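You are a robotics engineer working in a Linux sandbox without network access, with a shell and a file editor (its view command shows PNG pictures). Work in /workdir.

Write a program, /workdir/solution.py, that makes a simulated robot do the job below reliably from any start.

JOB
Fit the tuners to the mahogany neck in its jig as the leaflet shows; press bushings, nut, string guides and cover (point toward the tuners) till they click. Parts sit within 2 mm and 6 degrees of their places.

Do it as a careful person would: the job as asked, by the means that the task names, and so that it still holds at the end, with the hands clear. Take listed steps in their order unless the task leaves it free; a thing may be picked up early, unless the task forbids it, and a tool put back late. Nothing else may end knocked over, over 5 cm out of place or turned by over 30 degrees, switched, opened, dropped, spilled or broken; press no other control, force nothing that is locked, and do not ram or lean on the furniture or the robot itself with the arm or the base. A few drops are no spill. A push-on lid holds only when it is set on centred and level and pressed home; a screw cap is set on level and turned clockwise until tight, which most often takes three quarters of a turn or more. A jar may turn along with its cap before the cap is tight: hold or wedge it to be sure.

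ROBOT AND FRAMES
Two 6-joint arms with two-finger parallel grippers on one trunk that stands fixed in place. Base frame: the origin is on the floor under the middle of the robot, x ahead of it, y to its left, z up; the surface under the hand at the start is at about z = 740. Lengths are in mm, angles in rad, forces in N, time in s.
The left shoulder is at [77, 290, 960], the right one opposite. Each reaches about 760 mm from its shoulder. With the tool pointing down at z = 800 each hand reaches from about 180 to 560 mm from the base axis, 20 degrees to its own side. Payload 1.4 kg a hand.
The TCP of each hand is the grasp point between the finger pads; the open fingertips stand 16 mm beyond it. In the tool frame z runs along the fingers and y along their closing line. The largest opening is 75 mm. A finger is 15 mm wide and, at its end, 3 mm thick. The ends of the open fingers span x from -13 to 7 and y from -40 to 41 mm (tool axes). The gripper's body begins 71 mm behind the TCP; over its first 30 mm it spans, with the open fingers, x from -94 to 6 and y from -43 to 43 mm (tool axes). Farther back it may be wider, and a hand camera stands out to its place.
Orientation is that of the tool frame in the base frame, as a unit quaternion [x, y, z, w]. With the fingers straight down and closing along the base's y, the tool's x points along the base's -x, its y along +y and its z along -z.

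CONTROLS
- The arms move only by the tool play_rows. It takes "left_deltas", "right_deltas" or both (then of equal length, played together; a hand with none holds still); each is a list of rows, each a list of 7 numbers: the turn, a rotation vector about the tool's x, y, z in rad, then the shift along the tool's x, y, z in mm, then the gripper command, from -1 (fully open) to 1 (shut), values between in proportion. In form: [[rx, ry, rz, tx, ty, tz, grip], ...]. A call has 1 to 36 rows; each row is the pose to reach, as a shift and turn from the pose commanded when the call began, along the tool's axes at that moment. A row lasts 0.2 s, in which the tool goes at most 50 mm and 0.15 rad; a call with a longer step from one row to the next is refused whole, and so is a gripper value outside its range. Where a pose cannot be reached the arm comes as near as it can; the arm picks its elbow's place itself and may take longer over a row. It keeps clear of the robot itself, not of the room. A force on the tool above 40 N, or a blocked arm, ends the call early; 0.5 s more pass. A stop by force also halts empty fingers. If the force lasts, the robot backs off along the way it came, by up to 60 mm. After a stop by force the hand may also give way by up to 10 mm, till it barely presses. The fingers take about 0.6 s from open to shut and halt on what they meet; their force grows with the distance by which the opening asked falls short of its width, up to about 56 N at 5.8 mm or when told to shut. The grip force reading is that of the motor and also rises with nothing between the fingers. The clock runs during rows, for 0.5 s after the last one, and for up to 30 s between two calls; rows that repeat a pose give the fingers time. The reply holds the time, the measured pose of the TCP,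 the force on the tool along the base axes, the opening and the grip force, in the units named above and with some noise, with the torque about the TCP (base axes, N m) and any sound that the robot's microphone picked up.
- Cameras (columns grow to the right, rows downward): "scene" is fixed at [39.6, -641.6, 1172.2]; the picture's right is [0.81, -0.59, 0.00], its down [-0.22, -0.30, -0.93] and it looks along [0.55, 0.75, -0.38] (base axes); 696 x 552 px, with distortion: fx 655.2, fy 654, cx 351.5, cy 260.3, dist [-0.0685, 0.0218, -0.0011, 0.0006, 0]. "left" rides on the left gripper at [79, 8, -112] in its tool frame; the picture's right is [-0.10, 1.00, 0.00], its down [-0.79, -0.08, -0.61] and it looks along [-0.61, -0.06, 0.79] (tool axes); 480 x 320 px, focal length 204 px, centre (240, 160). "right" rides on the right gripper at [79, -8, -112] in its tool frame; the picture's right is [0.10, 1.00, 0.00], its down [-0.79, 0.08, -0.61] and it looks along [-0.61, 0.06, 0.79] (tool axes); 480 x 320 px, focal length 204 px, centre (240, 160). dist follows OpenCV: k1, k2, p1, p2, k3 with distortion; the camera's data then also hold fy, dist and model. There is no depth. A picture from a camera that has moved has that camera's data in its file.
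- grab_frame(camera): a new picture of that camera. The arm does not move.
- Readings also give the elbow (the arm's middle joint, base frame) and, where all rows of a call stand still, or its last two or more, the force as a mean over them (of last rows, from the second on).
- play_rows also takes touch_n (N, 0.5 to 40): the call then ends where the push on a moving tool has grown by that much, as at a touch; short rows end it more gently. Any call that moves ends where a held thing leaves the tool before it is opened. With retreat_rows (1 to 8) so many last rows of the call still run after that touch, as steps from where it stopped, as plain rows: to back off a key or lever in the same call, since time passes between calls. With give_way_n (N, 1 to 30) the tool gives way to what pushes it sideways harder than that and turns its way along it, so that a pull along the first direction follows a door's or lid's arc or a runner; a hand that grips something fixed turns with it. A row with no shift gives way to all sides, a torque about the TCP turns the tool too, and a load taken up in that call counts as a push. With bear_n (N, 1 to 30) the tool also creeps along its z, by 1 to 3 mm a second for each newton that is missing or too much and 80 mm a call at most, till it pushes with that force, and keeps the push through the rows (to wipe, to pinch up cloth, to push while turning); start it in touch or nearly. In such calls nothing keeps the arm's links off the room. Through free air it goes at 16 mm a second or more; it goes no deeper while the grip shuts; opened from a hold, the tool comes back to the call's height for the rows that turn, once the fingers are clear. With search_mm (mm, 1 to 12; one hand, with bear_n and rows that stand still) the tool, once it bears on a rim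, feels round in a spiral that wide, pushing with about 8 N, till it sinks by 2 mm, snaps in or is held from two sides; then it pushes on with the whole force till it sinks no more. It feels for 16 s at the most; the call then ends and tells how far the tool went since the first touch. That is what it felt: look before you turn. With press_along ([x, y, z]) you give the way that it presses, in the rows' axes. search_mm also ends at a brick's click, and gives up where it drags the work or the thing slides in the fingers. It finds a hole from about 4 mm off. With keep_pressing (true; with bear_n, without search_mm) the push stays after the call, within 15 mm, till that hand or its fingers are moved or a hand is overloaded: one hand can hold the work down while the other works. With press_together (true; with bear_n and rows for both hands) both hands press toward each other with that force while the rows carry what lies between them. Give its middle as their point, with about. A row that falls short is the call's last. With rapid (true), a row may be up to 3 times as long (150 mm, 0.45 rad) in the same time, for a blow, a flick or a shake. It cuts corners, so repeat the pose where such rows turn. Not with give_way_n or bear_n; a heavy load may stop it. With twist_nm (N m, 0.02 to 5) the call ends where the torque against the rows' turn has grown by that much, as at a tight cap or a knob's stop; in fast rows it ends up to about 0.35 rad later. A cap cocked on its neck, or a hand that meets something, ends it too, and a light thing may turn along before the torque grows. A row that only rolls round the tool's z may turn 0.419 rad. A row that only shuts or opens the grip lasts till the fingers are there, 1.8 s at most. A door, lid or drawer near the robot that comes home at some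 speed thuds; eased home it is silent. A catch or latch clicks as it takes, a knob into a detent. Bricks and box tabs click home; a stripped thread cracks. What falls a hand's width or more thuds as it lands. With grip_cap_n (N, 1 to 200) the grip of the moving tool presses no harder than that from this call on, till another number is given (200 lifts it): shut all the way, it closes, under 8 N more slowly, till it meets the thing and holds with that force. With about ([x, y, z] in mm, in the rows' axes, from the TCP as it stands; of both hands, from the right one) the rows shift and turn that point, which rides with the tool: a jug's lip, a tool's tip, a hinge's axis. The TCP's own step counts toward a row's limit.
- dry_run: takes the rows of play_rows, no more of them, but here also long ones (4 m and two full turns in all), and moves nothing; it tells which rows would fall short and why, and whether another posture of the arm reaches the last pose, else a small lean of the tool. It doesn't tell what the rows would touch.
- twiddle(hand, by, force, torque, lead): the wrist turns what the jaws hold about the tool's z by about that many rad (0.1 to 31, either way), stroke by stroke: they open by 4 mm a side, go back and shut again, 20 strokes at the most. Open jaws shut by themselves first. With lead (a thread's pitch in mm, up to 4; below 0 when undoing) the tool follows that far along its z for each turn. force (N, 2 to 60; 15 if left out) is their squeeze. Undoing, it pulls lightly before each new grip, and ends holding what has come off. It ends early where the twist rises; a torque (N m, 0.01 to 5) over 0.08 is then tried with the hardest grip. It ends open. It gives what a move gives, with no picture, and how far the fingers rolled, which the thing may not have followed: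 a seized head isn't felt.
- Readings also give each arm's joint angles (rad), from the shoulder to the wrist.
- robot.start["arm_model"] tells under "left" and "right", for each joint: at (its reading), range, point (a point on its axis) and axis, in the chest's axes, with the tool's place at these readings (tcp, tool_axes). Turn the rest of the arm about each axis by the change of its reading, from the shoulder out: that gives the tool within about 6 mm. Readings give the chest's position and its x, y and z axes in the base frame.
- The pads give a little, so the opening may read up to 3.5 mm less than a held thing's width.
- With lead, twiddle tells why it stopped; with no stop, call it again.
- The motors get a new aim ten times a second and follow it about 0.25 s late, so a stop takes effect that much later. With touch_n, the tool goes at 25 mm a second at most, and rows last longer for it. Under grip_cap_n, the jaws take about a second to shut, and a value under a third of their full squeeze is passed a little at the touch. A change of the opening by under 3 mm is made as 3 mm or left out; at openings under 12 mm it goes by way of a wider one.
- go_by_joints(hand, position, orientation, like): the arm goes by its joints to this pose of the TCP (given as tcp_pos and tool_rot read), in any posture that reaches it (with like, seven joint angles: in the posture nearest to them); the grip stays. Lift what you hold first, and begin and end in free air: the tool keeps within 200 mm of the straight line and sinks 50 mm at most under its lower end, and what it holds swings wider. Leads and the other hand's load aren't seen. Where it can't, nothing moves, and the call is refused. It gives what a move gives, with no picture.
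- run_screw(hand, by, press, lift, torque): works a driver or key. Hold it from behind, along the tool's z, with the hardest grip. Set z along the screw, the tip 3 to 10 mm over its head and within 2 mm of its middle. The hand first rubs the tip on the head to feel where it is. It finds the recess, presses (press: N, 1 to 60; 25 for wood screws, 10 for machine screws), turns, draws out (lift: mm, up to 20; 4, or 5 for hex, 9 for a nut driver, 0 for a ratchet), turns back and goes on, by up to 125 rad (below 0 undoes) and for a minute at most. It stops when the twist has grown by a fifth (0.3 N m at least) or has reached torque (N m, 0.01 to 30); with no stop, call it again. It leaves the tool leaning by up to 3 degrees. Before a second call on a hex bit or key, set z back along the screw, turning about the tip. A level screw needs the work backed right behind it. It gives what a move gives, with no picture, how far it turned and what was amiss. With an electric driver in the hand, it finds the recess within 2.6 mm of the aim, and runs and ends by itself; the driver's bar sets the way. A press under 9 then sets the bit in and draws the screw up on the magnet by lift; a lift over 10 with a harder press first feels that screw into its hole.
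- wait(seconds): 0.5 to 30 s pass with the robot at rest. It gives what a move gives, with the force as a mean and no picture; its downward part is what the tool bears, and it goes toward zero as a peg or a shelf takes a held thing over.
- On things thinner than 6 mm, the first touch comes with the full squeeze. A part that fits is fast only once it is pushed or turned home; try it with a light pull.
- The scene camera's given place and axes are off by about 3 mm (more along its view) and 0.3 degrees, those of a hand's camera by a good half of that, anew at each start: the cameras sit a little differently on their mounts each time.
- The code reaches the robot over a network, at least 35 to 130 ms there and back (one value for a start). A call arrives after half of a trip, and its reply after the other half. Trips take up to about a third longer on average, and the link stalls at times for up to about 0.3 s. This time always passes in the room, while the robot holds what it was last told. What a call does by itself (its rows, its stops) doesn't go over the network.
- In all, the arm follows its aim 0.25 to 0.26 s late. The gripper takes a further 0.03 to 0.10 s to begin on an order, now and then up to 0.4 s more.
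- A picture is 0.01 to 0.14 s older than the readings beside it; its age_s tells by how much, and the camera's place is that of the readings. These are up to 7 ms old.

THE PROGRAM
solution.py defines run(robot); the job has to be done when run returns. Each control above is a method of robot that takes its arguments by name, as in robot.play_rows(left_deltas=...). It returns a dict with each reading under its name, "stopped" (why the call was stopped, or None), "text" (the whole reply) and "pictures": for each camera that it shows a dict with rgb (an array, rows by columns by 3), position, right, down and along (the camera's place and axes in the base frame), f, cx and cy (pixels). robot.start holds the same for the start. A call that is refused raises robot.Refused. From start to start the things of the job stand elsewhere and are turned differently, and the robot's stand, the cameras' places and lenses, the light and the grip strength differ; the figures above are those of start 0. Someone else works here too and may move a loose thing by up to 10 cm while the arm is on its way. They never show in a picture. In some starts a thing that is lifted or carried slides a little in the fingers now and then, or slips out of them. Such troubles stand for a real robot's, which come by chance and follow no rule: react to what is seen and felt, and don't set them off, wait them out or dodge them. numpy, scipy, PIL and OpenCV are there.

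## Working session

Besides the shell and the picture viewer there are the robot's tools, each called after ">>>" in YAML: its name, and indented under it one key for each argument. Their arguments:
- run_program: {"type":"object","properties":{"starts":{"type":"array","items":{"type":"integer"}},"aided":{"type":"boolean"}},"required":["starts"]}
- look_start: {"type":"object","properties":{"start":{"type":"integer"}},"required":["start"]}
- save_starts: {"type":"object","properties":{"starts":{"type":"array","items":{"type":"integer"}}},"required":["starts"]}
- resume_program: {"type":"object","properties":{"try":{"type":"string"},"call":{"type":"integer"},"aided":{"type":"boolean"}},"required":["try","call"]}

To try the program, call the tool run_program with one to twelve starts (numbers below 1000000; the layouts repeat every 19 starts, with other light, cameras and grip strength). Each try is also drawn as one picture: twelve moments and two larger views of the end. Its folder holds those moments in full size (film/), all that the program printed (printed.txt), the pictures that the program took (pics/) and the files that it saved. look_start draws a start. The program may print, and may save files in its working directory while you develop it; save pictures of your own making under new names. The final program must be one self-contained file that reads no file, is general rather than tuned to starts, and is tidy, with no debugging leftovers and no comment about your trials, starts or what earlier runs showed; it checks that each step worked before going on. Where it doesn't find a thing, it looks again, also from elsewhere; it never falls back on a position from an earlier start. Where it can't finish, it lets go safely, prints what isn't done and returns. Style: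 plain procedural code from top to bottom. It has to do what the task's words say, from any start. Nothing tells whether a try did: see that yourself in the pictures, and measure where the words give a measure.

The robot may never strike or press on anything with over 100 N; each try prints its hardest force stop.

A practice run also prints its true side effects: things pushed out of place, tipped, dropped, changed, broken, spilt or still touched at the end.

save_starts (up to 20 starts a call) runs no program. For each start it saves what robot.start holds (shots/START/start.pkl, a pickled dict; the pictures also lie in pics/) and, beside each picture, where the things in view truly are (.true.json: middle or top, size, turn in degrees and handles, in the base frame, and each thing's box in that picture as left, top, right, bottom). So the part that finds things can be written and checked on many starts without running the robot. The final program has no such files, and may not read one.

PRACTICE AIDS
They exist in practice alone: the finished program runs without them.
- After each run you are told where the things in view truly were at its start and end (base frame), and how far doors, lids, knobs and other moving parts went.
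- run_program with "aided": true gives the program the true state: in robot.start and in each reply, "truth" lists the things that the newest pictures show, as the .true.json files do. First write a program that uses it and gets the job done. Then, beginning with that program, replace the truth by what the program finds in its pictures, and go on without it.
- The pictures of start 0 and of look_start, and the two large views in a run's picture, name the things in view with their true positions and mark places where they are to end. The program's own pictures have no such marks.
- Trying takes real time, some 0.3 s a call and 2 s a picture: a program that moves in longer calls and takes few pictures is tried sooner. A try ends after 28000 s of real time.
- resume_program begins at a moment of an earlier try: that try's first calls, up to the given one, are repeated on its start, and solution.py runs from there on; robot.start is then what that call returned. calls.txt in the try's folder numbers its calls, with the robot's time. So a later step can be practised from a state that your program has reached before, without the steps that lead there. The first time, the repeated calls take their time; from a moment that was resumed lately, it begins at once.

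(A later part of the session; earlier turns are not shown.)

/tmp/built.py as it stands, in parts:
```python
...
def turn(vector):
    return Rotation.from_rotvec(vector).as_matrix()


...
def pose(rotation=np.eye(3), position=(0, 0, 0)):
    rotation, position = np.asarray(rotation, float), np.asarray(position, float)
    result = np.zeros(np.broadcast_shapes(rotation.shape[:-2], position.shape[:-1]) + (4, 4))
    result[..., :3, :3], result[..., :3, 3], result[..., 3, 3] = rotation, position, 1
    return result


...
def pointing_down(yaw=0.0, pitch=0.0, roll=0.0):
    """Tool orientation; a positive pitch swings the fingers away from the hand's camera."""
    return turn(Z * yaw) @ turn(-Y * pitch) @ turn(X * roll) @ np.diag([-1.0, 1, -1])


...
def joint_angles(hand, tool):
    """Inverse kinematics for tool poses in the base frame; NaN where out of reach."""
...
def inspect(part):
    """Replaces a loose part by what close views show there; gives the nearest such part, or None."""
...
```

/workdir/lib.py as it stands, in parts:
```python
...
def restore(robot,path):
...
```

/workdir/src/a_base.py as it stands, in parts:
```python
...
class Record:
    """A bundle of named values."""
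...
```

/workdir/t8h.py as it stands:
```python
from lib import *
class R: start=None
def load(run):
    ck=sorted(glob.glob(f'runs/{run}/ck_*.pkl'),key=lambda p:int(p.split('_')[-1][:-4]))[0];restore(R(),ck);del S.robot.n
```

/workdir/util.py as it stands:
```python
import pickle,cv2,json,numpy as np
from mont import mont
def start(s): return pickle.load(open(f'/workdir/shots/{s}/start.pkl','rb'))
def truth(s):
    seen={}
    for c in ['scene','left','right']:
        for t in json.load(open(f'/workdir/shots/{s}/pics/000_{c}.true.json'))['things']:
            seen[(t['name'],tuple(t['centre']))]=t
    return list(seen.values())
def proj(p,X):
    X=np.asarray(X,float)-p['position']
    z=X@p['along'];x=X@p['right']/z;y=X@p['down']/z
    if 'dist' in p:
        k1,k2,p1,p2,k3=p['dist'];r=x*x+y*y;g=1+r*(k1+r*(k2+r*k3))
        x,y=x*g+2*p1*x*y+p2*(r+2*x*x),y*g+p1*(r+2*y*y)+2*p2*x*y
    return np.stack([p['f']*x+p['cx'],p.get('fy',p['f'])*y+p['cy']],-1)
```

```bash
cd /workdir && cat src/e_motion.py
```

```text
# ---------------------------------------------------------------- moving the arms

STIFFNESS = np.array([80, 80, 80, 10, 10, 10]) * 1e3  # of the joints, in N mm a rad
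PRELOAD = 5.0  # the force with which the tool stays on a part between two pushes
MOST_STRAIN = 0.183  # in rad; an arm whose big joints are wound up farther counts as blocked
WINDUP_LIMITS = np.array([0.015, 0.015, 0.015, 0.04, 0.04, 0.04])
TRUNK = np.array([(0, 0, 829), (148, 425, 27)])  # the middle and the half sizes of the shelf, in the base frame
# Balls that enclose the gripper: centre, radius, and the share of the opening by which each moves outward.
GRIPPER_BALLS = np.array([(87, 0, -126, 25, 0), (-21, 11, -71, 45, 0), (-52, 0, -150, 42, 0), (-101, 29, -50, 5, 0),
                          (0, 0, 3, 21, 0.5), (-15, -8, -35, 41, 0.5), (-82, 13, -67, 26, 0.5),
                          (6, 9, -17, 17, 0.5), (6, 14, -29, 17, 0.5), (6, 19, -41, 17, 0.5), (6, 23, -55, 17, 0.5)])
PARKED = {"left": pose(pointing_down(0.6), (250, 500, 930)), "right": pose(pointing_down(-0.6), (250, -520, 930))}


def other(hand):
    return HANDS[hand == "left"]


def reach_cost(hand, tools):
    """How awkward these tool poses are for the arm; infinite where it can't take them."""
    angles = joint_angles(hand, shifted(tools, S.origin))
    offsets = S.state[ARM_STATE[hand]][:6]
    room = np.minimum(angles - offsets - LOWER, UPPER - angles + offsets).min(-1)
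    stretch = 5 * np.maximum(1.55 - angles[..., 2], 0) ** 2 + 60 * np.maximum(0.65 - angles[..., 2], 0)
    return np.where((room > 0.06) & (angles[..., 2] > 0.45), stretch + 12 * np.maximum(0.3 - room, 0) ** 2, np.inf)


def body_cost(hand, tools, openings=25.0, margin=0.0):
    """A penalty for poses that, by the arm's readings, bring the gripper near the shelf in front of the robot's shoulders."""
    centres = GRIPPER_BALLS[:, :3] + np.reshape(openings, (-1, 1, 1)) * GRIPPER_BALLS[:, 4:] * Y
    points = apply(shifted(tools, S.origin), np.concatenate([centres, centres * [1, -1, 1]], 1))
    near = points[..., 0].min(-1) < TRUNK[1, 0] + 80
    if near.any():
        probe = pose(pointing_down(), tools[near][:, :3, 3].mean(0))
        points = points + (reading_for(hand, probe) - shifted(probe, S.origin))[:3] @ [0, 0, -70, 1]
    beyond = abs(points - TRUNK[0]) - TRUNK[1]
    room = (length(np.maximum(beyond, 0)) + np.minimum(beyond.max(-1), 0) - np.tile(GRIPPER_BALLS[:, 3], 2)).min(-1) - margin
    return np.where(room > 0, (np.maximum(17 - room, 0) / 6) ** 2, np.inf)


def with_lag(hand, reading, angles, lag):
    """The command that lies ahead of a reading by these joint angles, and by those that bear the load."""
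    axes, points, frame = joint_axes(hand, angles)
    strain = np.cross(axes, reading[:3, 3] - points)[:, 2] * S.arm[hand].load / STIFFNESS
    return joint_axes(hand, angles + lag + strain)[2] @ inverse(frame) @ reading


def relax(hand):
    """Takes the arm's command to be just what it reads."""
    arm = S.arm[hand]
    arm.lag, arm.windup, arm.command = np.zeros(6), np.zeros(6), arm.reading


def command_of(hand):
    """The command that rows have to start from, so that it can't creep far ahead of a tool that is held back."""
    arm = S.arm[hand]
    expected = with_lag(hand, arm.reading, arm.angles, arm.lag + arm.windup)
    if arm.load or arm.command is None:
        arm.command = expected
    surplus = twist_between(expected, arm.command)
    return twisted(expected, surplus * (1 - 9 / max(length(surplus * [100, 100, 100, 1, 1, 1]), 9)))


def rows_for(hand, start, commands):
    steps = inverse(start) @ np.array(commands)
    turns = turn_of(steps)
    for before, vector in zip(turns, turns[1:]):
        if length(vector - before) > np.pi:
            vector -= 2 * np.pi * unit(vector)
    return np.c_[turns, steps[:, :3, 3], np.full(len(steps), S.arm[hand].grip)].tolist()


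def play(hand, rows, **options):
    """Plays rows, and notices when a part leaves the fingers."""
    steps = np.vstack([np.r_[np.zeros(6), rows[0][6]], rows])
    splits = np.maximum(length(np.diff(steps[:, :3], axis=0)) / 0.14, length(np.diff(steps[:, 3:6], axis=0)) / 45).astype(int) + 1
    rows = np.vstack([np.linspace(before, row, count + 1)[1:] for before, row, count in zip(steps, steps[1:], splits)])[:36]
    reply = call("play_rows", **{hand + "_deltas": rows.tolist()}, **options)
    take_readings(reply)
    if reply["stopped"]:
        relax(hand)
    elif "out of reach" in reply["text"] or S.arm[hand].command is None:
        S.arm[hand].command = None
    else:
        S.arm[hand].command = S.arm[hand].command @ pose(turn(rows[-1, :3]), rows[-1, 3:6])
    for each in HANDS:
        check_grip(each)
    return reply


def check_grip(hand):
    arm = S.arm[hand]
    if arm.held and not max(arm.held.width - 4.5, 2.5) < arm.width < arm.held.width + 2.5:
        note("lost", width=arm.width, at=tool_pose(hand)[:3, 3])
        kind, arm.held, arm.load = arm.held.kind, None, 0.0
        S.missed_at = None if kind == "neck" else tool_pose(hand)[:3, 3]
        raise Setback(f"the {kind} isn't in the fingers as it should be")


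def friction_band(angles):
    """How far each joint trails its command while it turns; the shoulder's friction grows with its load."""
    spread = UPPER_ARM * np.sin(angles[1]) + FOREARM * np.sin(angles[1] + angles[2] - ELBOW_BEND)
    return np.array([0.004, 0.004 + 2.4e-5 * spread, 0.0085, 0.0065, 0.006, 0.005])


def follow(hand, readings, **options):
    """Leads the arm through these readings, allowing for the friction in its joints.

    arm.lag tells where each joint's command stands in the band within which the joint sticks,
    and arm.windup how far it has gone beyond that while the tool was held up.
    """
    arm = S.arm[hand]
    path = joint_angles(hand, np.array([arm.reading, *readings]))
    path = np.where(np.isnan(path), arm.angles, path)
    start, commands = command_of(hand), []
    for reading, before, angles in zip(readings, path, path[1:]):
        pull = np.clip(abs(angles - before) / 0.001 - 0.3, 0, 1)
        arm.lag = arm.lag + pull * (np.sign(angles - before) * friction_band(angles) - arm.lag)
        commands.append(with_lag(hand, reading, angles, arm.lag))
    arm.windup = np.zeros(6)
    return play(hand, rows_for(hand, start, commands), **options)


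def jacobian(hand, point):
    """The twist about a point of the tool that each joint makes."""
    arm = S.arm[hand]
    axes, points, _ = joint_axes(hand, arm.angles)
    lever = (arm.reading @ np.r_[point, 1])[:3] - points
    return np.c_[axes, np.cross(axes, lever)].T


def nudge(hand, tool, point, stiffness, pace=3.0):
    """A small move that brings a point of the tool to its place, at the cost of a slight turn.

    Turning a joint backward is unsure, so joints that would have to are left out where others can do the job.
    """
    arm, now = S.arm[hand], tool_pose(hand)
    miss = twist_between(now @ pose(position=point), tool @ pose(position=point))
    weights = np.r_[stiffness, 1, 1, 1]
    slopes, band = jacobian(hand, point) * weights[:, None], friction_band(arm.angles)
    best = (np.inf, None)
    for used in np.ndindex((2,) * 6):
        active = slopes * used
        step = np.linalg.solve(active.T @ active + 400 * np.eye(6), active.T @ (weights * miss))
        doubt = (0.14 * abs(np.sign(step) * band - arm.lag) + 0.0003) * used
        cost = np.sum((weights * miss - active @ step) ** 2) + np.sum((slopes * doubt) ** 2) + 400 * step @ step
        best = min(best, (cost, step), key=lambda option: option[0])
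    step, start, angles = best[1], arm.reading, arm.angles
    edge = np.where(step != 0, np.sign(step) * band, arm.lag)
    lag = arm.lag + 0.8 * (edge - arm.lag)
    count, kept = int(length(miss[3:]) / pace) + 1, np.clip(arm.windup, -WINDUP_LIMITS, WINDUP_LIMITS) * (miss[5] < 0.5)
    commands = [with_lag(hand, start, angles, lag + kept + step * (k + 1) / count) for k in range(count)]
    reply = play(hand, rows_for(hand, command_of(hand), commands))
    moved = arm.angles - angles
    note("nudge", ask=(step * 1e3).round().astype(int).tolist(), got=(moved * 1e3).round().astype(int).tolist(), surplus=twist_between(with_lag(hand, arm.reading, arm.angles, edge), arm.reading if arm.command is None else arm.command))
    if not reply["stopped"]:
        ahead = lag + step - moved
        arm.lag = np.where((moved * step > 0) & (abs(moved) > 0.0015), edge, np.clip(ahead, -band, band))
        held_up = slopes[5] @ (moved - step) > min(1.0, -0.6 * miss[5]) and miss[5] < -0.5
        arm.windup = (kept + ahead - arm.lag) * held_up
    return reply


def press(hand, point, peaks):
    """Pushes straight down through a point of the tool and eases off again, harder each time, until something clicks.

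    Each joint is wound up by just the torque that it has to bear, so that the soft wrist doesn't fold.
    """
    arm = S.arm[hand]
    start, angles, strain = arm.reading, arm.angles, -jacobian(hand, point)[5] / STIFFNESS
    command = command_of(hand)
    peaks = np.unique(np.minimum(peaks, MOST_STRAIN / abs(strain[:3]).max()))
    swells = [PRELOAD + (peak - PRELOAD) * np.sin(np.linspace(0, np.pi, 30)) for peak in peaks]
    for forces in [np.linspace(0, PRELOAD, 8), *swells]:
        commands = [with_lag(hand, start, angles, arm.lag + force * strain) for force in forces]
        reply = play(hand, rows_for(hand, command, commands))
        command = commands[-1]
        note("press", force=forces.max(), read=arm.force, moved=twist_between(start @ pose(position=point), arm.reading @ pose(position=point)))
        if S.clicks > 0 or reply["stopped"]:
            break
    if not reply["stopped"]:
        play(hand, rows_for(hand, command, straight(command, start, 10)))
    arm.lag, arm.windup = np.zeros(6), np.zeros(6)


def bear(hand, load):
    """Winds the joints up to carry this weight."""
    arm = S.arm[hand]
    before = with_lag(hand, arm.reading, arm.angles, arm.lag)
    arm.load, arm.command = load, None
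    play(hand, rows_for(hand, before, straight(before, with_lag(hand, arm.reading, arm.angles, arm.lag), 3)))


def straight(start, end, pace):
    twist = twist_between(start, end)
    count = int(max(length(twist[3:]) / pace, length(twist[:3]) / min(0.1, pace / 100))) + 1
    return [twisted(start, twist * k / count) for k in range(1, count + 1)]


def glide(hand, tool, pace=20.0, **options):
    """Moves the tool straight to a pose, at so many mm a row."""
    readings = straight(S.arm[hand].reading, reading_for(hand, tool), pace)
    for first in range(0, len(readings), 36):
        reply = follow(hand, readings[first:first + 36], **options)
        if reply["stopped"]:
            break
    return reply


def miss_of(hand, tool, point=12 * Z):
    """How far a point of the tool is from where it would be in this pose."""
    return (tool @ np.r_[point, 1] - tool_pose(hand) @ np.r_[point, 1])[:3]


def settle(hand, tool, across, along, tries, point=12 * Z, pace=3.0, lever=0.0):
    """Nudges the tool until its point is so near its place, sideways and in height; a swing counts as at this lever."""
    def is_near():
        miss = miss_of(hand, tool, point)
        note("settle", miss=miss, across=across, q3=S.arm[hand].angles[2], swing=twist_between(tool_pose(hand), tool)[2] / DEG)
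        return np.hypot(length(miss[:2]), lever * twist_between(tool_pose(hand), tool)[2]) < across and abs(miss[2]) < along

    for _ in range(tries):
        if is_near() or nudge(hand, tool, point, [70, 70, max(70, 2 * lever)], pace)["stopped"]:
            break
    return is_near()


def clear_height():
    """The height at which the tool, with what it holds, passes over all that is on the bench."""
    kinds = [arm.held.kind for arm in S.arm.values() if arm.held]
    return 895.0 if "neck" in kinds else 838.0 if kinds and not kinds[0].endswith("tuner") else 850.0


def rise(hand):
    """Lifts the tool, drawing it toward the shoulder where the arm is too short."""
    tool = tool_pose(hand)
    if tool[2, 3] < clear_height() - 8:
        glide(hand, above(hand, tool, clear_height()))


def above(hand, tool, height):
    """The nearest pose at this height over a tool pose that the arm can take, clear of the robot's body."""
    inward = unit((np.array([60, 300 * SIDE[hand], 0]) - S.origin - tool[:3, 3]) * [1, 1, 0])
    lifted = shifted(tool, Z * max(height - tool[2, 3], 0))
    changes = np.array([(lean, back, 0) for back in (0, 10, 25, 50) for lean in (0, 0.1, 0.2, 0.35)] + [(0, 0, ahead) for ahead in (15, 30, 50)])
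    options = np.array([twisted(lifted, np.r_[np.cross(Z, inward) * lean, inward * back + ahead * X]) for lean, back, ahead in changes])
    ways = np.array([[twisted(tool, share * twist_between(tool, option)) for share in (0.25, 0.5, 0.75, 1)] for option in options])
    crowding = np.minimum(body_cost(hand, ways, S.arm[hand].width), 30).mean(1)
    return options[np.argmin(np.minimum(reach_cost(hand, options), 50) + 0.5 * crowding + changes @ [3, 0.08, 0.02])]


def sweep(hand, tool, pace=30.0):
    """Swings the arm through free air by its joints, never lower than on a straight line."""
    arm, goal = S.arm[hand], reading_for(hand, tool)
    start, end = arm.angles, joint_angles(hand, goal)
    if np.isnan(end).any():
        raise Setback(f"a place is out of the {hand} arm's reach")
    shares = np.linspace(0, 1, 41)
    path = np.array([joint_axes(hand, start + share * (end - start))[2] for share in shares])
    misfit = twist_between(path[0], arm.reading), twist_between(path[-1], goal)
    path = np.array([twisted(step, (1 - share) * misfit[0] + share * misfit[1]) for step, share in zip(path, shares)])
    path[:, 2, 3] = np.maximum(path[:, 2, 3], np.linspace(path[0, 2, 3], path[-1, 2, 3], 41))
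    effort = np.maximum(length(np.diff(path[:, :3, 3], axis=0)) / pace, length(turn_of(inverse(path[:-1]) @ path[1:])) / (pace / 260))
    effort = np.r_[0, np.cumsum(effort + 1e-9)]
    count = int(effort[-1]) + 1
    places = np.interp(np.arange(1, count + 1) * effort[-1] / count, effort, np.arange(41))
    readings = [twisted(path[k], (place - k) * twist_between(path[k], path[k + 1]))
                for place, k in zip(places, np.minimum(places.astype(int), 39))]
    for first in range(0, count, 24):
        if follow(hand, readings[first:first + 24])["stopped"]:
            raise Setback(f"the {hand} arm was stopped on its way")
    arm.command = None


def park(hand):
    if length(S.arm[hand].reading[:3, 3] - PARKED[hand][:3, 3]) > 60 and not S.arm[hand].held:
        rise(hand)
        sweep(hand, shifted(PARKED[hand], -S.origin))


def travel(hand, tool, slack=15.0):
    """Takes the tool up, across and down to within so much of a pose, with the other arm out of the way."""
    park(other(hand))
    S.active = hand
    rise(hand)
    sweep(hand, above(hand, tool, clear_height()))
    for _ in range(2):
        if length(miss_of(hand, tool)) > 5 and glide(hand, tool)["stopped"]:
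            raise Setback(f"the {hand} hand was stopped")
    if length(miss_of(hand, tool)) > slack:
        raise Setback(f"the {hand} hand didn't get to its place")


def can_reach(hand, tools):
    """Asks the robot whether the arm gets through these poses without meeting the robot's body, and notes if it doesn't."""
    arm, top = S.arm[hand], above(hand, tools[0], clear_height())
    readings = [reading_for(hand, tool) for tool in (top, *straight(top, tools[0], 25), *tools[1:])]
    end = joint_angles(hand, readings[0])
    if not np.isnan(end).any():
        park(other(hand))
        way = np.array([joint_axes(hand, angles)[2] for angles in np.linspace(arm.angles, end, 6)[1:-1]])
        way[:, 2, 3] = np.maximum(way[:, 2, 3], np.linspace(arm.reading[2, 3], readings[0][2, 3], 6)[1:-1])
        if "fall short" not in call("dry_run", **{hand + "_deltas": rows_for(hand, command_of(hand), [*way, *readings])})["text"]:
            return True
    arm.refused.append(tools[-1])
    return False


def set_fingers(hand, width, **options):
    """Opens or shuts the fingers to a width; 0 shuts them with force."""
    S.arm[hand].grip = float(np.clip(1 - width / 37.5, -1, 1))
    return play(hand, [[0, 0, 0, 0, 0, 0, S.arm[hand].grip]] * 2, **options)


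def viewpoint(hand, target, distance, yaw=None, steepness=18 * DEG):
    """A tool pose from which the camera sees the target from this far, well ahead of the fingers."""
    outward = target + S.origin - [60, 300 * SIDE[hand], 0]
    wanted = np.arctan2(outward[1], outward[0]) if yaw is None else yaw
    options, costs = [], []
    for swing in np.arange(-90, 91, 15) * DEG:
        for pitch in np.arange(-20, 41, 10) * DEG:
            rotation = pointing_down(wanted + swing, pitch)
            sight = rotation @ [-np.sin(steepness), 0, np.cos(steepness)]
            options.append(pose(rotation, target - distance * sight - rotation @ S.arm[hand].mount[:3, 3]))
            costs.append(abs(swing) + 2 * abs(pitch))
    options = np.array(options)
    options[:, 2, 3] = np.maximum(options[:, 2, 3], 825)
    nearness = np.maximum(170 - (options @ S.arm[hand].mount)[:, 0, 3] - S.origin[0], 0) / 20
    costs = costs + reach_cost(hand, options) + body_cost(hand, options, S.arm[hand].width, 10) + nearness
    return options[np.argmin(costs)], np.min(costs)
```

```bash
cd /workdir && grep -h "neckgrip" -A12 runs/0[3-6]*/log.txt | grep "neckgrip\|shut" | awk '{ if ($2=="neckgrip") printf "%s ", $0; else print $NF }' | sed 's/  */ /g; s/.*choice=//' | sort -t' ' -k3 -n | head -50; cat > t40.py <<'E'
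from lib import *
from util import truth
import json,glob
for s in range(19):
    t=[x for x in truth(s) if 'mahog' in x['name']] if isinstance(truth(s),list) else None
    print(s,[ (x['centre'] if 'centre' in x else x) for x in t][:1],end='; ')
E
python t40.py; sed -n 1,75p src/c_bench.py; cat lib.py | head -60
```

```text
[ 90. -10. 15.] cost=1.25 width=46.60
[ 90. -10. 9.] cost=0.65 width=46.70
[-90. 5. 0.] cost=0.00 width=46.20
[-90. 5. 0.] cost=0.00 width=46.20
[-90. 5. 0.] cost=0.00 width=46.20
[-90. 5. 0.] cost=0.00 width=46.30
[90. 5. 3.] cost=0.02 width=47.00
[90. 5. 3.] cost=0.02 width=47.00
[90. 5. 3.] cost=0.02 width=47.00
[90. 5. 3.] cost=0.02 width=47.20
[90. 5. 3.] cost=0.02 width=47.20
[90. 5. 3.] cost=0.02 width=47.20
[90. 5. 3.] cost=0.02 width=47.20
[90. 5. 3.] cost=0.02 width=47.20
[90. 5. 3.] cost=0.02 width=47.20
[90. 5. 3.] cost=0.08 width=47.10
[-90. 15. 6.] cost=0.22 width=46.50
[-90. 15. 6.] cost=0.22 width=46.50
[-90. 15. 6.] cost=0.22 width=46.50
[-90. 15. 6.] cost=0.37 width=46.30
[90. 5. 6.] cost=0.12 width=47.10
[90. 5. 6.] cost=0.12 width=47.10
[90. 5. 6.] cost=0.13 width=47.00
[-90. 15. 9.] cost=0.38 width=46.50
[90. 0. 9.] cost=0.45 width=46.90
[90. 5. 9.] cost=0.36 width=47.10
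[90. 5. 9.] cost=0.37 width=47.10
[90. 5. 9.] cost=0.44 width=47.10
[90. 0. 12.] cost=0.44 width=46.20
[90. 5. 12.] cost=0.57 width=46.90
[90. 5. 12.] cost=0.57 width=46.90
[90. 5. 12.] cost=0.58 width=46.90
[90. 5. 12.] cost=0.58 width=46.90
[90. 5. 12.] cost=0.59 width=47.20
[90. 0. 15.] cost=1.02 width=46.60
[90. 0. 15.] cost=1.04 width=46.80
[90. 0. 15.] cost=1.06 width=46.80
[90. 5. 18.] cost=1.24 width=47.00
[90. 0. 24.] cost=2.18 width=46.30
[90. 0. 24.] cost=2.22 width=46.30
[90. 5. 24.] cost=2.09 width=46.50
[90. 0. 27.] cost=2.64 width=45.80
[90. 0. 27.] cost=2.67 width=45.80
[90. 0. 27.] cost=2.67 width=45.80
[-90. 10. 30.] cost=3.01 width=44.80
[90. 5. 30.] cost=2.94 width=45.40
[90. 0. 33.] cost=3.93 width=44.40
[90. 5. 33.] cost=3.94 width=44.80
[-90. 10. 36.] cost=4.04 width=29.60
0 [[605.0, 210.0, 777.0]]; 1 [[514.0, 267.0, 777.0]]; 2 [[483.0, 54.0, 777.0]]; 3 [[564.0, 230.0, 777.0]]; 4 [[518.0, 201.0, 777.0]]; 5 [[598.0, 125.0, 777.0]]; 6 [[637.0, 226.0, 777.0]]; 7 [[552.0, 97.0, 777.0]]; 8 [[520.0, 231.0, 777.0]]; 9 [[661.0, 160.0, 777.0]]; 10 [[586.0, 201.0, 777.0]]; 11 [[663.0, 280.0, 777.0]]; 12 [[665.0, 224.0, 777.0]]; 13 [[652.0, 197.0, 777.0]]; 14 [[685.0, 228.0, 777.0]]; 15 [[513.0, 46.0, 777.0]]; 16 [[678.0, 182.0, 777.0]]; 17 [[559.0, 180.0, 777.0]]; 18 [[582.0, 223.0, 777.0]]; 

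# ---------------------------------------------------------------- the bench and its landmarks

TABLE, TABLE_FRONT = 740.0, -210.0
# Slabs as (body, centre x, centre y, half width, half length, top).
SLABS = {"jig": ("jig", 0, 239.2, 52, 316.3, 754), "nest": ("jig", 0, 0, 35.8, 62.1, 765),
         "cork": ("jig", 0, 518, 36, 26, 770), "strip": ("strip", 0, 0, 24, 260, 749),
         "board": ("board", 0, 0, 130, 75, 749)}
# Surfaces whose edges are landmarks: the colour channel that falls across the edge, the least and
# greatest tone (red, blue, brightness) just inside it, and whether only its far edges will do.
SURFACES = {"jig": (1, 0, 0, 0.25, -9, -0.1, 9, -0.03, 9, 0), "nest": (-1, 0, 1, -9, 0.35, -9, 9, 9, 9, 0),
            "cork": (1, 0, 0, 0.45, -9, -0.4, 9, 9, 9, 0), "strip": (1, 0, 0, 0.36, -9, -0.8, 9, 9, 0.45, 0),
            "board": (1, 0, 0, 0.36, -9, -0.8, 9, 9, 0.45, 0), "mahogany": (1, 0, 0, 0.6, -9, -1.1, 9, 9, 0.3, 0),
            "fret": (1, 0, 0, 0.15, -0.2, -0.3, 0.7, 0.4, 9, 0), "rosewood": (0, -1, 0, 0.2, -0.05, -1.7, 0.9, 0.6, -0.3, 1)}

# The neck's frame has its origin under the headstock, midway between the middle post holes.
HEAD_TOP, FINGERBOARD_TOP, NECK_BALANCE, NECK_END = 14.0, 26.0, 255.0, 545.2
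POSTS = [(x, y) for y in (-40, 0, 40) for x in (21, -21)]
GUIDE_HOLES = [(19, 70.2), (-19, 70.2)]
CAVITY = (4.0, 63, 85)  # half width, from, to
NUT_EDGE = 105.9
HEAD_SIDE = [(0, -72.2), (38.7, -61), (37.2, -20), (36.7, 20), (36.5, 50), (35, 62), (32.5, 73), (28.7, 83), (24, 93)]


def outline_marks(body, surface, corners, spacing, closed=True):
    """Landmarks along a level outline that has the surface on its left, seen from above."""
    corners, rows = np.array(corners, float), []
    for start, end in zip(corners, np.roll(corners, -1, 0) if closed else corners[1:]):
        count = max(round(length(end - start) / spacing), 1)
        for share in (np.arange(count) + 0.5) / count:
            rows.append(np.r_[start + share * (end - start), unit(end - start), SURFACES[surface],
                              list(BODY_STATE).index(body)])
    return np.array(rows)


def rectangle(x, y, wide, long, height):
    return [[x + i * wide, y + j * long, height] for i, j in ((-1, -1), (1, -1), (1, 1), (-1, 1))]


def circle(x, y, radius, height, count):
    angles, reach = np.arange(count) * 2 * np.pi / count, radius / np.cos(np.pi / count)
    return np.c_[x + reach * np.cos(angles), y + reach * np.sin(angles), np.full(count, height)]


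def bench_marks():
    return np.vstack([outline_marks(body, name, rectangle(*slab), 4 if name == "nest" else 6)
                      for name, (body, *slab) in SLABS.items()])


def neck_half_width(y):
    return 21.5 + (y - NUT_EDGE) * 6 / (NECK_END - NUT_EDGE)


def neck_marks():
    side = [(x, y, HEAD_TOP) for x, y in HEAD_SIDE]
    holes = [circle(x, y, 4.8, HEAD_TOP, 12) for x, y in POSTS] + [circle(x, y, 2.25, HEAD_TOP, 8) for x, y in GUIDE_HOLES]
    holes.append(rectangle(0, (CAVITY[1] + CAVITY[2]) / 2, CAVITY[0], (CAVITY[2] - CAVITY[1]) / 2, HEAD_TOP))
    frets = NUT_EDGE + 610 * (1 - 2 ** (-np.arange(22) / 12))
    marks = [outline_marks("neck", "mahogany", [(-x, y, z) for x, y, z in side[:0:-1]] + side, 5, False)]
    marks += [outline_marks("neck", "mahogany", hole[::-1], 3) for hole in holes]
    marks += [outline_marks("neck", "fret", [(-15 * k, y - 1.3 * k, FINGERBOARD_TOP + 0.6), (15 * k, y - 1.3 * k, FINGERBOARD_TOP + 0.6)], 8, False)
              for y in frets[1:] for k in (1, -1)]
    marks += [outline_marks("neck", "fret", circle(0, frets[n - 1:n + 1].mean(), 3.5, FINGERBOARD_TOP, 8), 9) for n in (3, 5, 7, 9, 15, 17, 19)]
    marks.append(outline_marks("neck", "rosewood", [(k * neck_half_width(y), y, FINGERBOARD_TOP) for k, y in (
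        (1, NUT_EDGE), (1, NECK_END), (-1, NECK_END), (-1, NUT_EDGE))], 7, False))
    return np.vstack(marks)


def expect_body(name, frame, spread, pivot=(0, 0, 0)):
    """Starts over with a body that is thought to lie about here."""
    part = BODY_STATE[name]
    S.body[name], S.state[part], S.spread[part], S.spread[:, part] = frame, 0, 0, 0
    disturb(name, spread, pivot)

# development: loads the source parts into this namespace
import glob,pickle,sys,time
for f in sorted(glob.glob('/workdir/src/*.py')): exec(compile(open(f).read(),f,'exec'))
from mont import mont
from util import start,truth
np.set_printoptions(precision=2,suppress=True,linewidth=180)
def bgr(v,gamma=1): return np.ascontiguousarray((np.clip(v[:,:,::-1]/255.,0,1)**gamma*255).astype(np.uint8))
def replay(path,each=None):
    D=pickle.load(open(path,'rb'));cur={}
    begin(Record(start=D['start'],grab_frame=lambda camera:{'pictures':{camera:cur['p']}}));expect_bench();V=[];first=True
    for h in HANDS[::-1]:
        cur['p']=D['start']['pictures'][h];v=snap(h);n=nest_in(v)
        try: fit_fingers(h,[(v,S.arm[h].width)])
        except Setback as e: print(e)
        if n is None: print('no nest',h);continue
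        if first: S.origin=S.origin+n;v=snap(h);first=False
        anchor(v);V.append(v);v.tag='start';v.k=-1
    if each: each()
    for k,e in enumerate(D['log']):
        if e['cam']=='scene': continue
        take_readings(e['read']);cur['p']=e['pic'];v=look(e['cam']);v.tag=e['tag'];v.k=k;v.truth=e['truth'];V.append(v)
    return V
def draw(v,pts,col=(0,0,255),im=None,sc=1):
    if im is None: im=cv2.resize(bgr(v.rgb),None,fx=sc,fy=sc,interpolation=cv2.INTER_CUBIC)
    uv,z=project(v.camera,pts)
    for u,w in (uv[z>20]+.5)*sc-.5:
        if abs(u)+abs(w)<1e4: cv2.circle(im,(int(round(u)),int(round(w))),0 if sc<3 else 1,col,-1)
    return im
def markpts():
    F=np.array([S.body[n] for n in BODY_STATE])[S.marks[:,16].astype(int)]
    return np.einsum('nij,nj->ni',F[:,:3,:3],S.marks[:,:3])+F[:,:3,3]
def ortho(V,x0,x1,y0,y1,z,sc,F=np.eye(4),pw=6):
    # picture right = +y, down = +x (so that it is seen from above, unmirrored)
    gy,gx=np.meshgrid(np.arange(y0,y1,1/sc),np.arange(x0,x1,1/sc));P=apply(F,np.stack([gx,gy,gx*0+z],-1).reshape(-1,3)).reshape(gx.shape+(3,));A=0;W=1e-30
    for v in V:
        if v.matches<60: continue
        uv,d=project(v.camera,P);ok=(d>20)&(uv[...,0]>0)&(uv[...,0]<479)&(uv[...,1]>0)&(uv[...,1]<319)
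        uv=uv.astype('f4');ok&=cv2.remap(v.mask,uv,None,0)==0
        w=ok*((v.camera[2,3]-P[...,2])/np.maximum(d,20)**3*1e4)**pw
        A=A+cv2.remap(v.rgb,uv,None,cv2.INTER_CUBIC)*w[...,None];W=W+w
    return A/W[...,None]
def grid(im,x0,y0,sc,step=10):
    for k in range(int(np.ceil(y0/step)),int((y0+im.shape[1]/sc)/step)+1):
        u=int(round((k*step-y0)*sc));cv2.line(im,(u,0),(u,8),(0,255,255));cv2.putText(im,str(k*step),(u-10,20),0,.4,(0,255,255))
        for j in range(int(np.ceil(x0/step)),int((x0+im.shape[0]/sc)/step)+1):
            w=int(round((j*step-x0)*sc));cv2.drawMarker(im,(u,w),(0,255,255),0,3)
            cv2.putText(im,str(j*step),(2,w+4),0,.4,(0,255,255))
    return im
def slim(v): return Record(**{**vars(v),'rgb':v.rgb.astype(np.uint8),'tone':None,'mat':S.arm[v.hand].mat if not hasattr(v,'mat') else v.mat})
def fat(v):
    rgb=v.rgb.astype('f4');l=np.log(rgb+2)
    return Record(**{**vars(v),'rgb':rgb,'tone':np.dstack([l[...,0]-l[...,1],l[...,2]-l[...,1],l[...,1]])-v.mat})
def extra(r): return [l for l in r['text'].split('\n') if not l.startswith(('left_','right_','chest','time_s','left joints','right joints','head pan','truth'))]
def overlay(v,parts,c,half,out=200):
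    uv,d=project(v.camera,np.array(c,float));r=half*204/d;k=out/(2*r);A=np.array([[k,0,out/2-.5-k*uv[0]],[0,k,out/2-.5-k*uv[1]]])
    im=cv2.warpAffine(bgr(v.rgb,.8),A,(out,out),flags=cv2.INTER_CUBIC)
    for p in parts:
        P=visible_edges(S.shapes[p.kind],p.frame[None],v,110)[0][0]
        for u,w in project(v.camera,P)[0]*k+A[:,2]:
            if 0<=u<out-1 and 0<=w<out-1: im[int(w+.5),int(u+.5)]=(255,0,255)
```

```bash
cd /workdir && cat > t40.py <<'E'
from lib import *
D=pickle.load(open('runs/064_start12/ck_1486.pkl','rb'))
class R: pass
restore(Record(start=start(12)),'/workdir/runs/064_start12/ck_1486.pkl') if 0 else None
import inspect
print(inspect.getsource(restore) if 0 else '')
E
sed -n 60,120p lib.py; sed -n 1,231p src/a_base.py | grep -n "def joint_angles" -A32; grep -n "UPPER_ARM\|^LOWER\|^UPPER" src/a_base.py | head; head -30 t39.py
```

```text
            if 0<=u<out-1 and 0<=w<out-1: im[int(w+.5),int(u+.5)]=(255,0,255)
    return im
def mid(p):
    C=np.vstack([b.corners for b in S.shapes[p.kind].solids]);return apply(p.frame,((C.min(0)+C.max(0))/2)[None])[0]
def dg(T): return np.r_[turn_of(T),T[:3,3]]
def tilt(p): return np.degrees(np.arccos(np.clip(p.frame[2,2],-1,1)))
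def text(im,t): cv2.putText(im,t,(2,12),0,.42,(0,255,255));return im
LOG=[]
def note(what,**k):
    if not hasattr(S.robot,'n'): return
    def sl(v):
        v=slim(v);v.maps=v.slopes=None;v.rgb=cv2.imencode('.png',v.rgb)[1];v.mask=cv2.imencode('.png',v.mask)[1];return v
    e=dict(what=what,call=S.robot.n,**k)
    if 'view' in e: e['view']=sl(e['view'])
    if 'views' in e: e['views']=[sl(v) for v in e['views']]
    for n in ('part',):
        if n in e and e[n] is not None: e[n]=Record(**vars(e[n]))
    if 'found' in e: e['found']=[Record(**vars(p)) for p in e['found']]
    if what not in('settle','nudge','press'): e['truth']=S.robot.truth;e['body']=dict(S.body)
    if what not in('settle','nudge','press'):
        with open('notes.pkls','ab') as o: pickle.dump(e,o)
    def f(x):
        if isinstance(x,np.ndarray) and x.shape==(6,): return str(np.r_[x[:3]/DEG,x[3:]].round(1))
        if isinstance(x,Record) and hasattr(x,'kind'): return '<%s %s t%.0f c%.2f e%.2f>'%(x.kind,x.frame[:3,3].round(1),tilt(x),getattr(x,'colour',0),getattr(x,'edges',0))
        if isinstance(x,Record) and hasattr(x,'matches'): return 'm%d/%d'%(x.matches,x.neck_matches)
        if isinstance(x,Record): return ' '.join(f'{a}={f(b)}' for a,b in vars(x).items() if not (isinstance(b,np.ndarray) and b.ndim>1))
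        if isinstance(x,list): return ','.join(map(f,x))
        if isinstance(x,float): return '%.2f'%x
        if isinstance(x,np.ndarray): return str(x.round(1))
        return str(x)
    with open('log.txt','a') as o: print(S.robot.n,what,*[f'{a}={f(b)}' for a,b in k.items()],file=o)
def checkpoint(name=None):
    d={k:v for k,v in vars(S).items() if k not in('robot','shapes','grips','obstacles','ground','footing','reply','seen')}
    pickle.dump(d,open(f'ck_{S.robot.n}.pkl','wb'));note('checkpoint',name=name)
def restore(robot,path):
    S.missed_at=None;S.searches=0;S.clicks=0;S.neck_known=True;S.setbacks=0;S.done=1
    vars(S).update(pickle.load(open(path,'rb')));S.robot=robot;robot.n=int(path.split('_')[-1][:-4]);S.shapes=part_shapes();S.grips=part_grips();S.reply=robot.start
    if len(S.state)==86:
        S.state=np.r_[S.state,np.zeros(6)];P=np.eye(92)*1e-10;P[:86,:86]=S.spread;S.spread=P;S.body['jig']=np.eye(4);S.marks[S.marks[:,16]<0,16]=3
    for a in S.arm.values(): a.load=getattr(a,'load',0.);a.windup=getattr(a,'windup',np.zeros(6));a.refused=getattr(a,'refused',[]);a.command=getattr(a,'command',None)
    for p in S.parts: p.failed=getattr(p,'failed',[]);p.tries=getattr(p,'tries',0);p.lodged=getattr(p,'lodged',False);p.inspected=getattr(p,'inspected',False);p.edges=getattr(p,'edges',1.)
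    S.parts=[p for k,p in enumerate(S.parts) if not any(q.kind==p.kind and length(q.frame[:3,3]-p.frame[:3,3])<3 for q in S.parts[k+1:])]
    centre_origin();map_obstacles()
def savelog(): pickle.dump(dict(log=[],origin=S.origin,cradle=getattr(S,'cradle',None)),open('notes.pkl','wb'))
class Refused(Exception): pass
def entries(run,keep=lambda e:True):
    import os
    d='/workdir/runs/'+run if os.path.isdir('/workdir/runs/'+run) else glob.glob(f'/workdir/runs/{run}*')[0]
    f=open(d+'/notes.pkls','rb');S.shapes=getattr(S,'shapes',None) or part_shapes()
    while True:
        try: e=pickle.load(f)
        except EOFError: return
        if not keep(e): continue
        for v in e.get('views',[e['view']] if 'view' in e else []): v.rgb=cv2.imdecode(v.rgb,-1);v.mask=cv2.imdecode(v.mask,-1)
        yield e
def tru(name,zmin=770):
    r=[]
    for t in S.robot.truth or []:
        p=[v for k,v in t.items() if k.startswith(('middle','centre','center','pos'))]
        if name in t['name'] and p and p[0][2]>zmin: r.append([round(a) for a in p[0]])
    return r
95:def joint_angles(hand, tool):
96-    """Inverse kinematics for tool poses in the base frame; NaN where out of reach."""
97-    side, rotation = SIDE[hand], tool[..., :3, :3]
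98-    wrist = tool[..., :3, 3] + rotation @ WRIST - [60, 300 * side, 960]
99-    azimuth = np.arctan2(wrist[..., 1], wrist[..., 0])
100-    out = np.stack([np.cos(azimuth), np.sin(azimuth), 0 * azimuth], -1)
101-    across = np.stack([-out[..., 1], out[..., 0], 0 * azimuth], -1)
102-    fingers = rotation[..., 2]
103-    dip = np.arctan2(np.sum(fingers * out, -1), fingers[..., 2]) % (2 * np.pi)
104-    swing = np.pi / 2 + side * np.arcsin(np.clip(np.sum(fingers * across, -1), -1, 1))
105-    axis = -np.cos(dip)[..., None] * out + np.sin(dip)[..., None] * Z
106-    roll = np.arctan2(np.sum(axis * rotation[..., 1], -1), -np.sum(axis * rotation[..., 0], -1))
107-    radius = np.hypot(wrist[..., 0], wrist[..., 1]) - 20 - WRIST_LINK * np.sin(dip)
108-    height = wrist[..., 2] - WRIST_LINK * np.cos(dip)
109-    cosine = (radius**2 + height**2 - UPPER_ARM**2 - FOREARM**2) / (2 * UPPER_ARM * FOREARM)
110-    bend = np.arccos(np.where(abs(cosine) < 1, cosine, np.nan))
111-    lift = np.arctan2(radius, height) - np.arctan2(FOREARM * np.sin(bend), UPPER_ARM + FOREARM * np.cos(bend))
112-    elbow = bend + ELBOW_BEND
113-    return np.stack([-side * azimuth, lift, elbow, dip - lift - elbow, swing, -side * roll], -1)
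114-
115-
116-def joint_axes(hand, angles):
117-    """The axis of each joint, a point on each axis, and the tool's pose, in the base frame."""
118-    model, frame = S.arm[hand].model, np.eye(4)
119-    axes, points = unit(np.array(model["axis"])[JOINTS]), np.array(model["point"])[JOINTS] + 960 * Z
120-    for k, rotation in enumerate(turn(axes * (angles - np.array(model["at"])[JOINTS])[:, None])):
121-        step = pose(rotation, points[k] - rotation @ points[k])
122-        axes[k], points[k] = frame[:3, :3] @ axes[k], frame[:3, :3] @ points[k] + frame[:3, 3]
123-        frame = frame @ step
124-    rest = pose(turn(turn_of(np.transpose(model["tool_axes"]))), model["tcp"] + 960 * Z)
125-    return axes, points, frame @ rest
126-
127-
89:LOWER = np.array([-2.583, -1.536, 0.035, -1.536, 0.035, -2.059])
90:UPPER = np.array([3.019, 2.059, 3.054, 1.536, 3.107, 2.059])
92:UPPER_ARM, FOREARM, WRIST_LINK, ELBOW_BEND = 264.0, 252.2, 73.5, 0.2402
109:    cosine = (radius**2 + height**2 - UPPER_ARM**2 - FOREARM**2) / (2 * UPPER_ARM * FOREARM)
111:    lift = np.arctan2(radius, height) - np.arctan2(FOREARM * np.sin(bend), UPPER_ARM + FOREARM * np.cos(bend))
from t8h import *
def choose_views(spot,radius):
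    import lib
    out=[]
    g=close_views.__globals__;sv={k:g[k] for k in('can_reach','travel','look')}
    g.update(can_reach=lambda h,t:True,travel=lambda h,t,s:out.append((h,t)),look=lambda h:1)
    t0=time.time();close_views(spot,radius,3);g.update(sv)
    for h,t in out:
        c=(t@S.arm[h].mount)[:3,3];print('  ',h,'tool',t[:3,3].round(),t[:3,2],'dist %.0f elev %.0f'%(length(c-spot),np.degrees(np.arcsin(unit(c-spot)[2]))),unit(c-spot),'%.1fs'%(time.time()-t0))
restore(R(),'runs/062_start11/ck_85.pkl');del S.robot.n;S.grips=part_grips()
e=[e for e in entries('062_start11',lambda e:e['what']=='inspect' and e['call']==335)][0]
p=e['found'][0];S.parts=[p];map_obstacles(p)
choose_views(middle_of(p),S.shapes[p.kind].radius);choose_views(np.array([0,0,770.]),10)
for d in (0,10,20,30):
    q=new_part(p.kind,shifted(p.frame,d*X));S.parts=[q];map_obstacles(q);t0=time.time()
    m=plan_move(q,tuner_place(21,0)[1],3.5);print(d,m.cost,m.direct,m.hand,(q.frame@m.grip)[:3,2],'%.1f'%(time.time()-t0))
    if m.cost==np.inf: c=plan_drag(q);print('  drag',c[0],c[1],c[4],'%.1f'%(time.time()-t0))
restore(R(),'runs/060_start2/ck_1701.pkl');del S.robot.n;S.grips=part_grips()
print({k:(len(g.tools),g.rough.sum()) for k,g in S.grips.items()})
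e=[e for e in entries('060_start2',lambda e:e['what']=='inspect' and e['call']==1712)][0]
p=e['found'][0];S.parts=[q for q in S.parts if q.kind!='cover']+[p];map_obstacles(p)
choose_views(middle_of(p),S.shapes[p.kind].radius)
goal=on_neck(0,74,10)
m=plan_move(p,goal,3.5);print('as is',m.cost,m.hand,m.width,(p.frame@m.grip)[:3,2]);c=plan_drag(p);print('  drag',c[0],c[1],c[4],c[2][:3,2])
for x,y,yaw in ((-170,364,-20),(-176,371,6),(-184,379,-12),(-177,354,-19),(-166,360,-25)):
    q=new_part('cover',pose(turn(Z*yaw*DEG),(x,y,740)));m=plan_move(q,goal,3.5);T=q.frame@m.grip;print(x,yaw,'%.1f'%m.cost,m.direct,m.hand,m.width,T[:3,2],T[:3,0],'%.1f'%pick_costs(m.hand,q).min())
print(p.frame)
```

```bash
cd /workdir && cat > t40.py <<'E'
from t8h import *
restore(R(),'runs/064_start12/ck_1486.pkl');del S.robot.n
print(S.origin,S.body['neck'][:3,3],S.state[ARM_STATE['left']][:6]/DEG, WRIST)
for x,y in ((637,226),(652,197),(661,160),(665,224),(678,182),(685,228),(695,180)):
  print(x,y)
  for yaw,pitch in ((90,0),(-90,0),(90,15),(90,-15),(-90,15),(-90,-15)):
    row=[]
    for lean in range(9,37,3):
        T=pose(turn(-Y*lean*DEG)@pointing_down(yaw*DEG,pitch*DEG),(x,y+18,764+18))
        a=joint_angles('left',T);room=np.minimum(a-LOWER,UPPER-a).min();row.append('%.2f%s'%(a[2],'*' if room<.06 else ' '))
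    print('  ',yaw,pitch,' '.join(row))
E
python t40.py
```

```text
[546.27 -16.09   0.  ] [121.12   4.39 764.1 ] [0.22 0.57 0.31 1.37 1.76 2.18] [ -43.    0. -167.]
637 226
   90 0 nan  0.54  0.77  0.93  1.06  1.17  1.27  1.36  1.43  1.51 
   -90 0 nan  nan  0.62  0.82  0.96  1.08  1.19  1.28  1.36  1.44 
   90 15 nan  0.38  0.71  0.89  1.02  1.14  1.24  1.33  1.42  1.49 
   90 -15 nan  0.43  0.70  0.87  1.00  1.11  1.20  1.29  1.36  1.43 
   -90 15 nan  0.54  0.77  0.94  1.07  1.18  1.28  1.36  1.44  1.52 
   -90 -15 nan  nan  nan  0.46  0.71  0.87  0.99  1.09  1.18  1.26 
652 197
   90 0 nan  nan  0.41  0.71  0.88  1.02  1.13  1.23  1.31  1.39 
   -90 0 nan  nan  nan  0.33  0.68  0.85  0.99  1.10  1.19  1.28 
   90 15 nan  nan  nan  0.57  0.79  0.94  1.07  1.17  1.27  1.35 
   90 -15 nan  nan  0.34  0.67  0.84  0.98  1.08  1.18  1.26  1.34 
   -90 15 nan  nan  0.34  0.69  0.87  1.01  1.12  1.22  1.31  1.39 
   -90 -15 nan  nan  nan  nan  nan  0.38  0.67  0.83  0.95  1.05 
661 160
   90 0 nan  nan  nan  0.37  0.69  0.87  1.00  1.11  1.21  1.29 
   -90 0 nan  nan  nan  nan  nan  0.52  0.75  0.90  1.01  1.11 
   90 15 nan  nan  nan  nan  0.42  0.71  0.88  1.01  1.12  1.21 
   90 -15 nan  nan  nan  0.46  0.71  0.87  0.99  1.10  1.19  1.26 
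   -90 15 nan  nan  nan  nan  0.65  0.83  0.97  1.09  1.19  1.27 
   -90 -15 nan  nan  nan  nan  nan  nan  nan  nan  0.62  0.78 
665 224
   90 0 nan  nan  nan  0.45  0.72  0.89  1.02  1.13  1.23  1.31 
   -90 0 nan  nan  nan  nan  0.53  0.76  0.91  1.04  1.14  1.23 
   90 15 nan  nan  nan  nan  0.66  0.85  0.99  1.10  1.21  1.29 
   90 -15 nan  nan  nan  nan  0.61  0.80  0.93  1.05  1.14  1.22 
   -90 15 nan  nan  nan  0.46  0.73  0.90  1.03  1.14  1.24  1.32 
   -90 -15 nan  nan  nan  nan  nan  nan  0.60  0.78  0.91  1.02 
678 182
   90 0 nan  nan  nan  nan  nan  0.66  0.84  0.97  1.09  1.18 
   -90 0 nan  nan  nan  nan  nan  nan  0.56  0.77  0.91  1.02 
   90 15 nan  nan  nan  nan  nan  0.46  0.72  0.89  1.01  1.12 
   90 -15 nan  nan  nan  nan  nan  0.61  0.79  0.93  1.03  1.13 
   -90 15 nan  nan  nan  nan  nan  0.63  0.82  0.96  1.07  1.17 
   -90 -15 nan  nan  nan  nan  nan  nan  nan  nan  0.43  0.67 
685 228
   90 0 nan  nan  nan  nan  nan  0.57  0.78  0.93  1.05  1.15 
   -90 0 nan  nan  nan  nan  nan  nan  0.64  0.82  0.95  1.06 
   90 15 nan  nan  nan  nan  nan  0.50  0.75  0.91  1.03  1.13 
   90 -15 nan  nan  nan  nan  nan  nan  0.64  0.81  0.94  1.04 
   -90 15 nan  nan  nan  nan  nan  0.59  0.80  0.94  1.06  1.16 
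   -90 -15 nan  nan  nan  nan  nan  nan  nan  0.35  0.65  0.81 
695 180
   90 0 nan  nan  nan  nan  nan  nan  0.54  0.76  0.91  1.02 
   -90 0 nan  nan  nan  nan  nan  nan  nan  0.36  0.67  0.83 
   90 15 nan  nan  nan  nan  nan  nan  nan  0.63  0.81  0.95 
   90 -15 nan  nan  nan  nan  nan  nan  0.44  0.69  0.84  0.96 
   -90 15 nan  nan  nan  nan  nan  nan  0.51  0.74  0.89  1.01 
   -90 -15 nan  nan  nan  nan  nan  nan  nan  nan  nan  nan 
```

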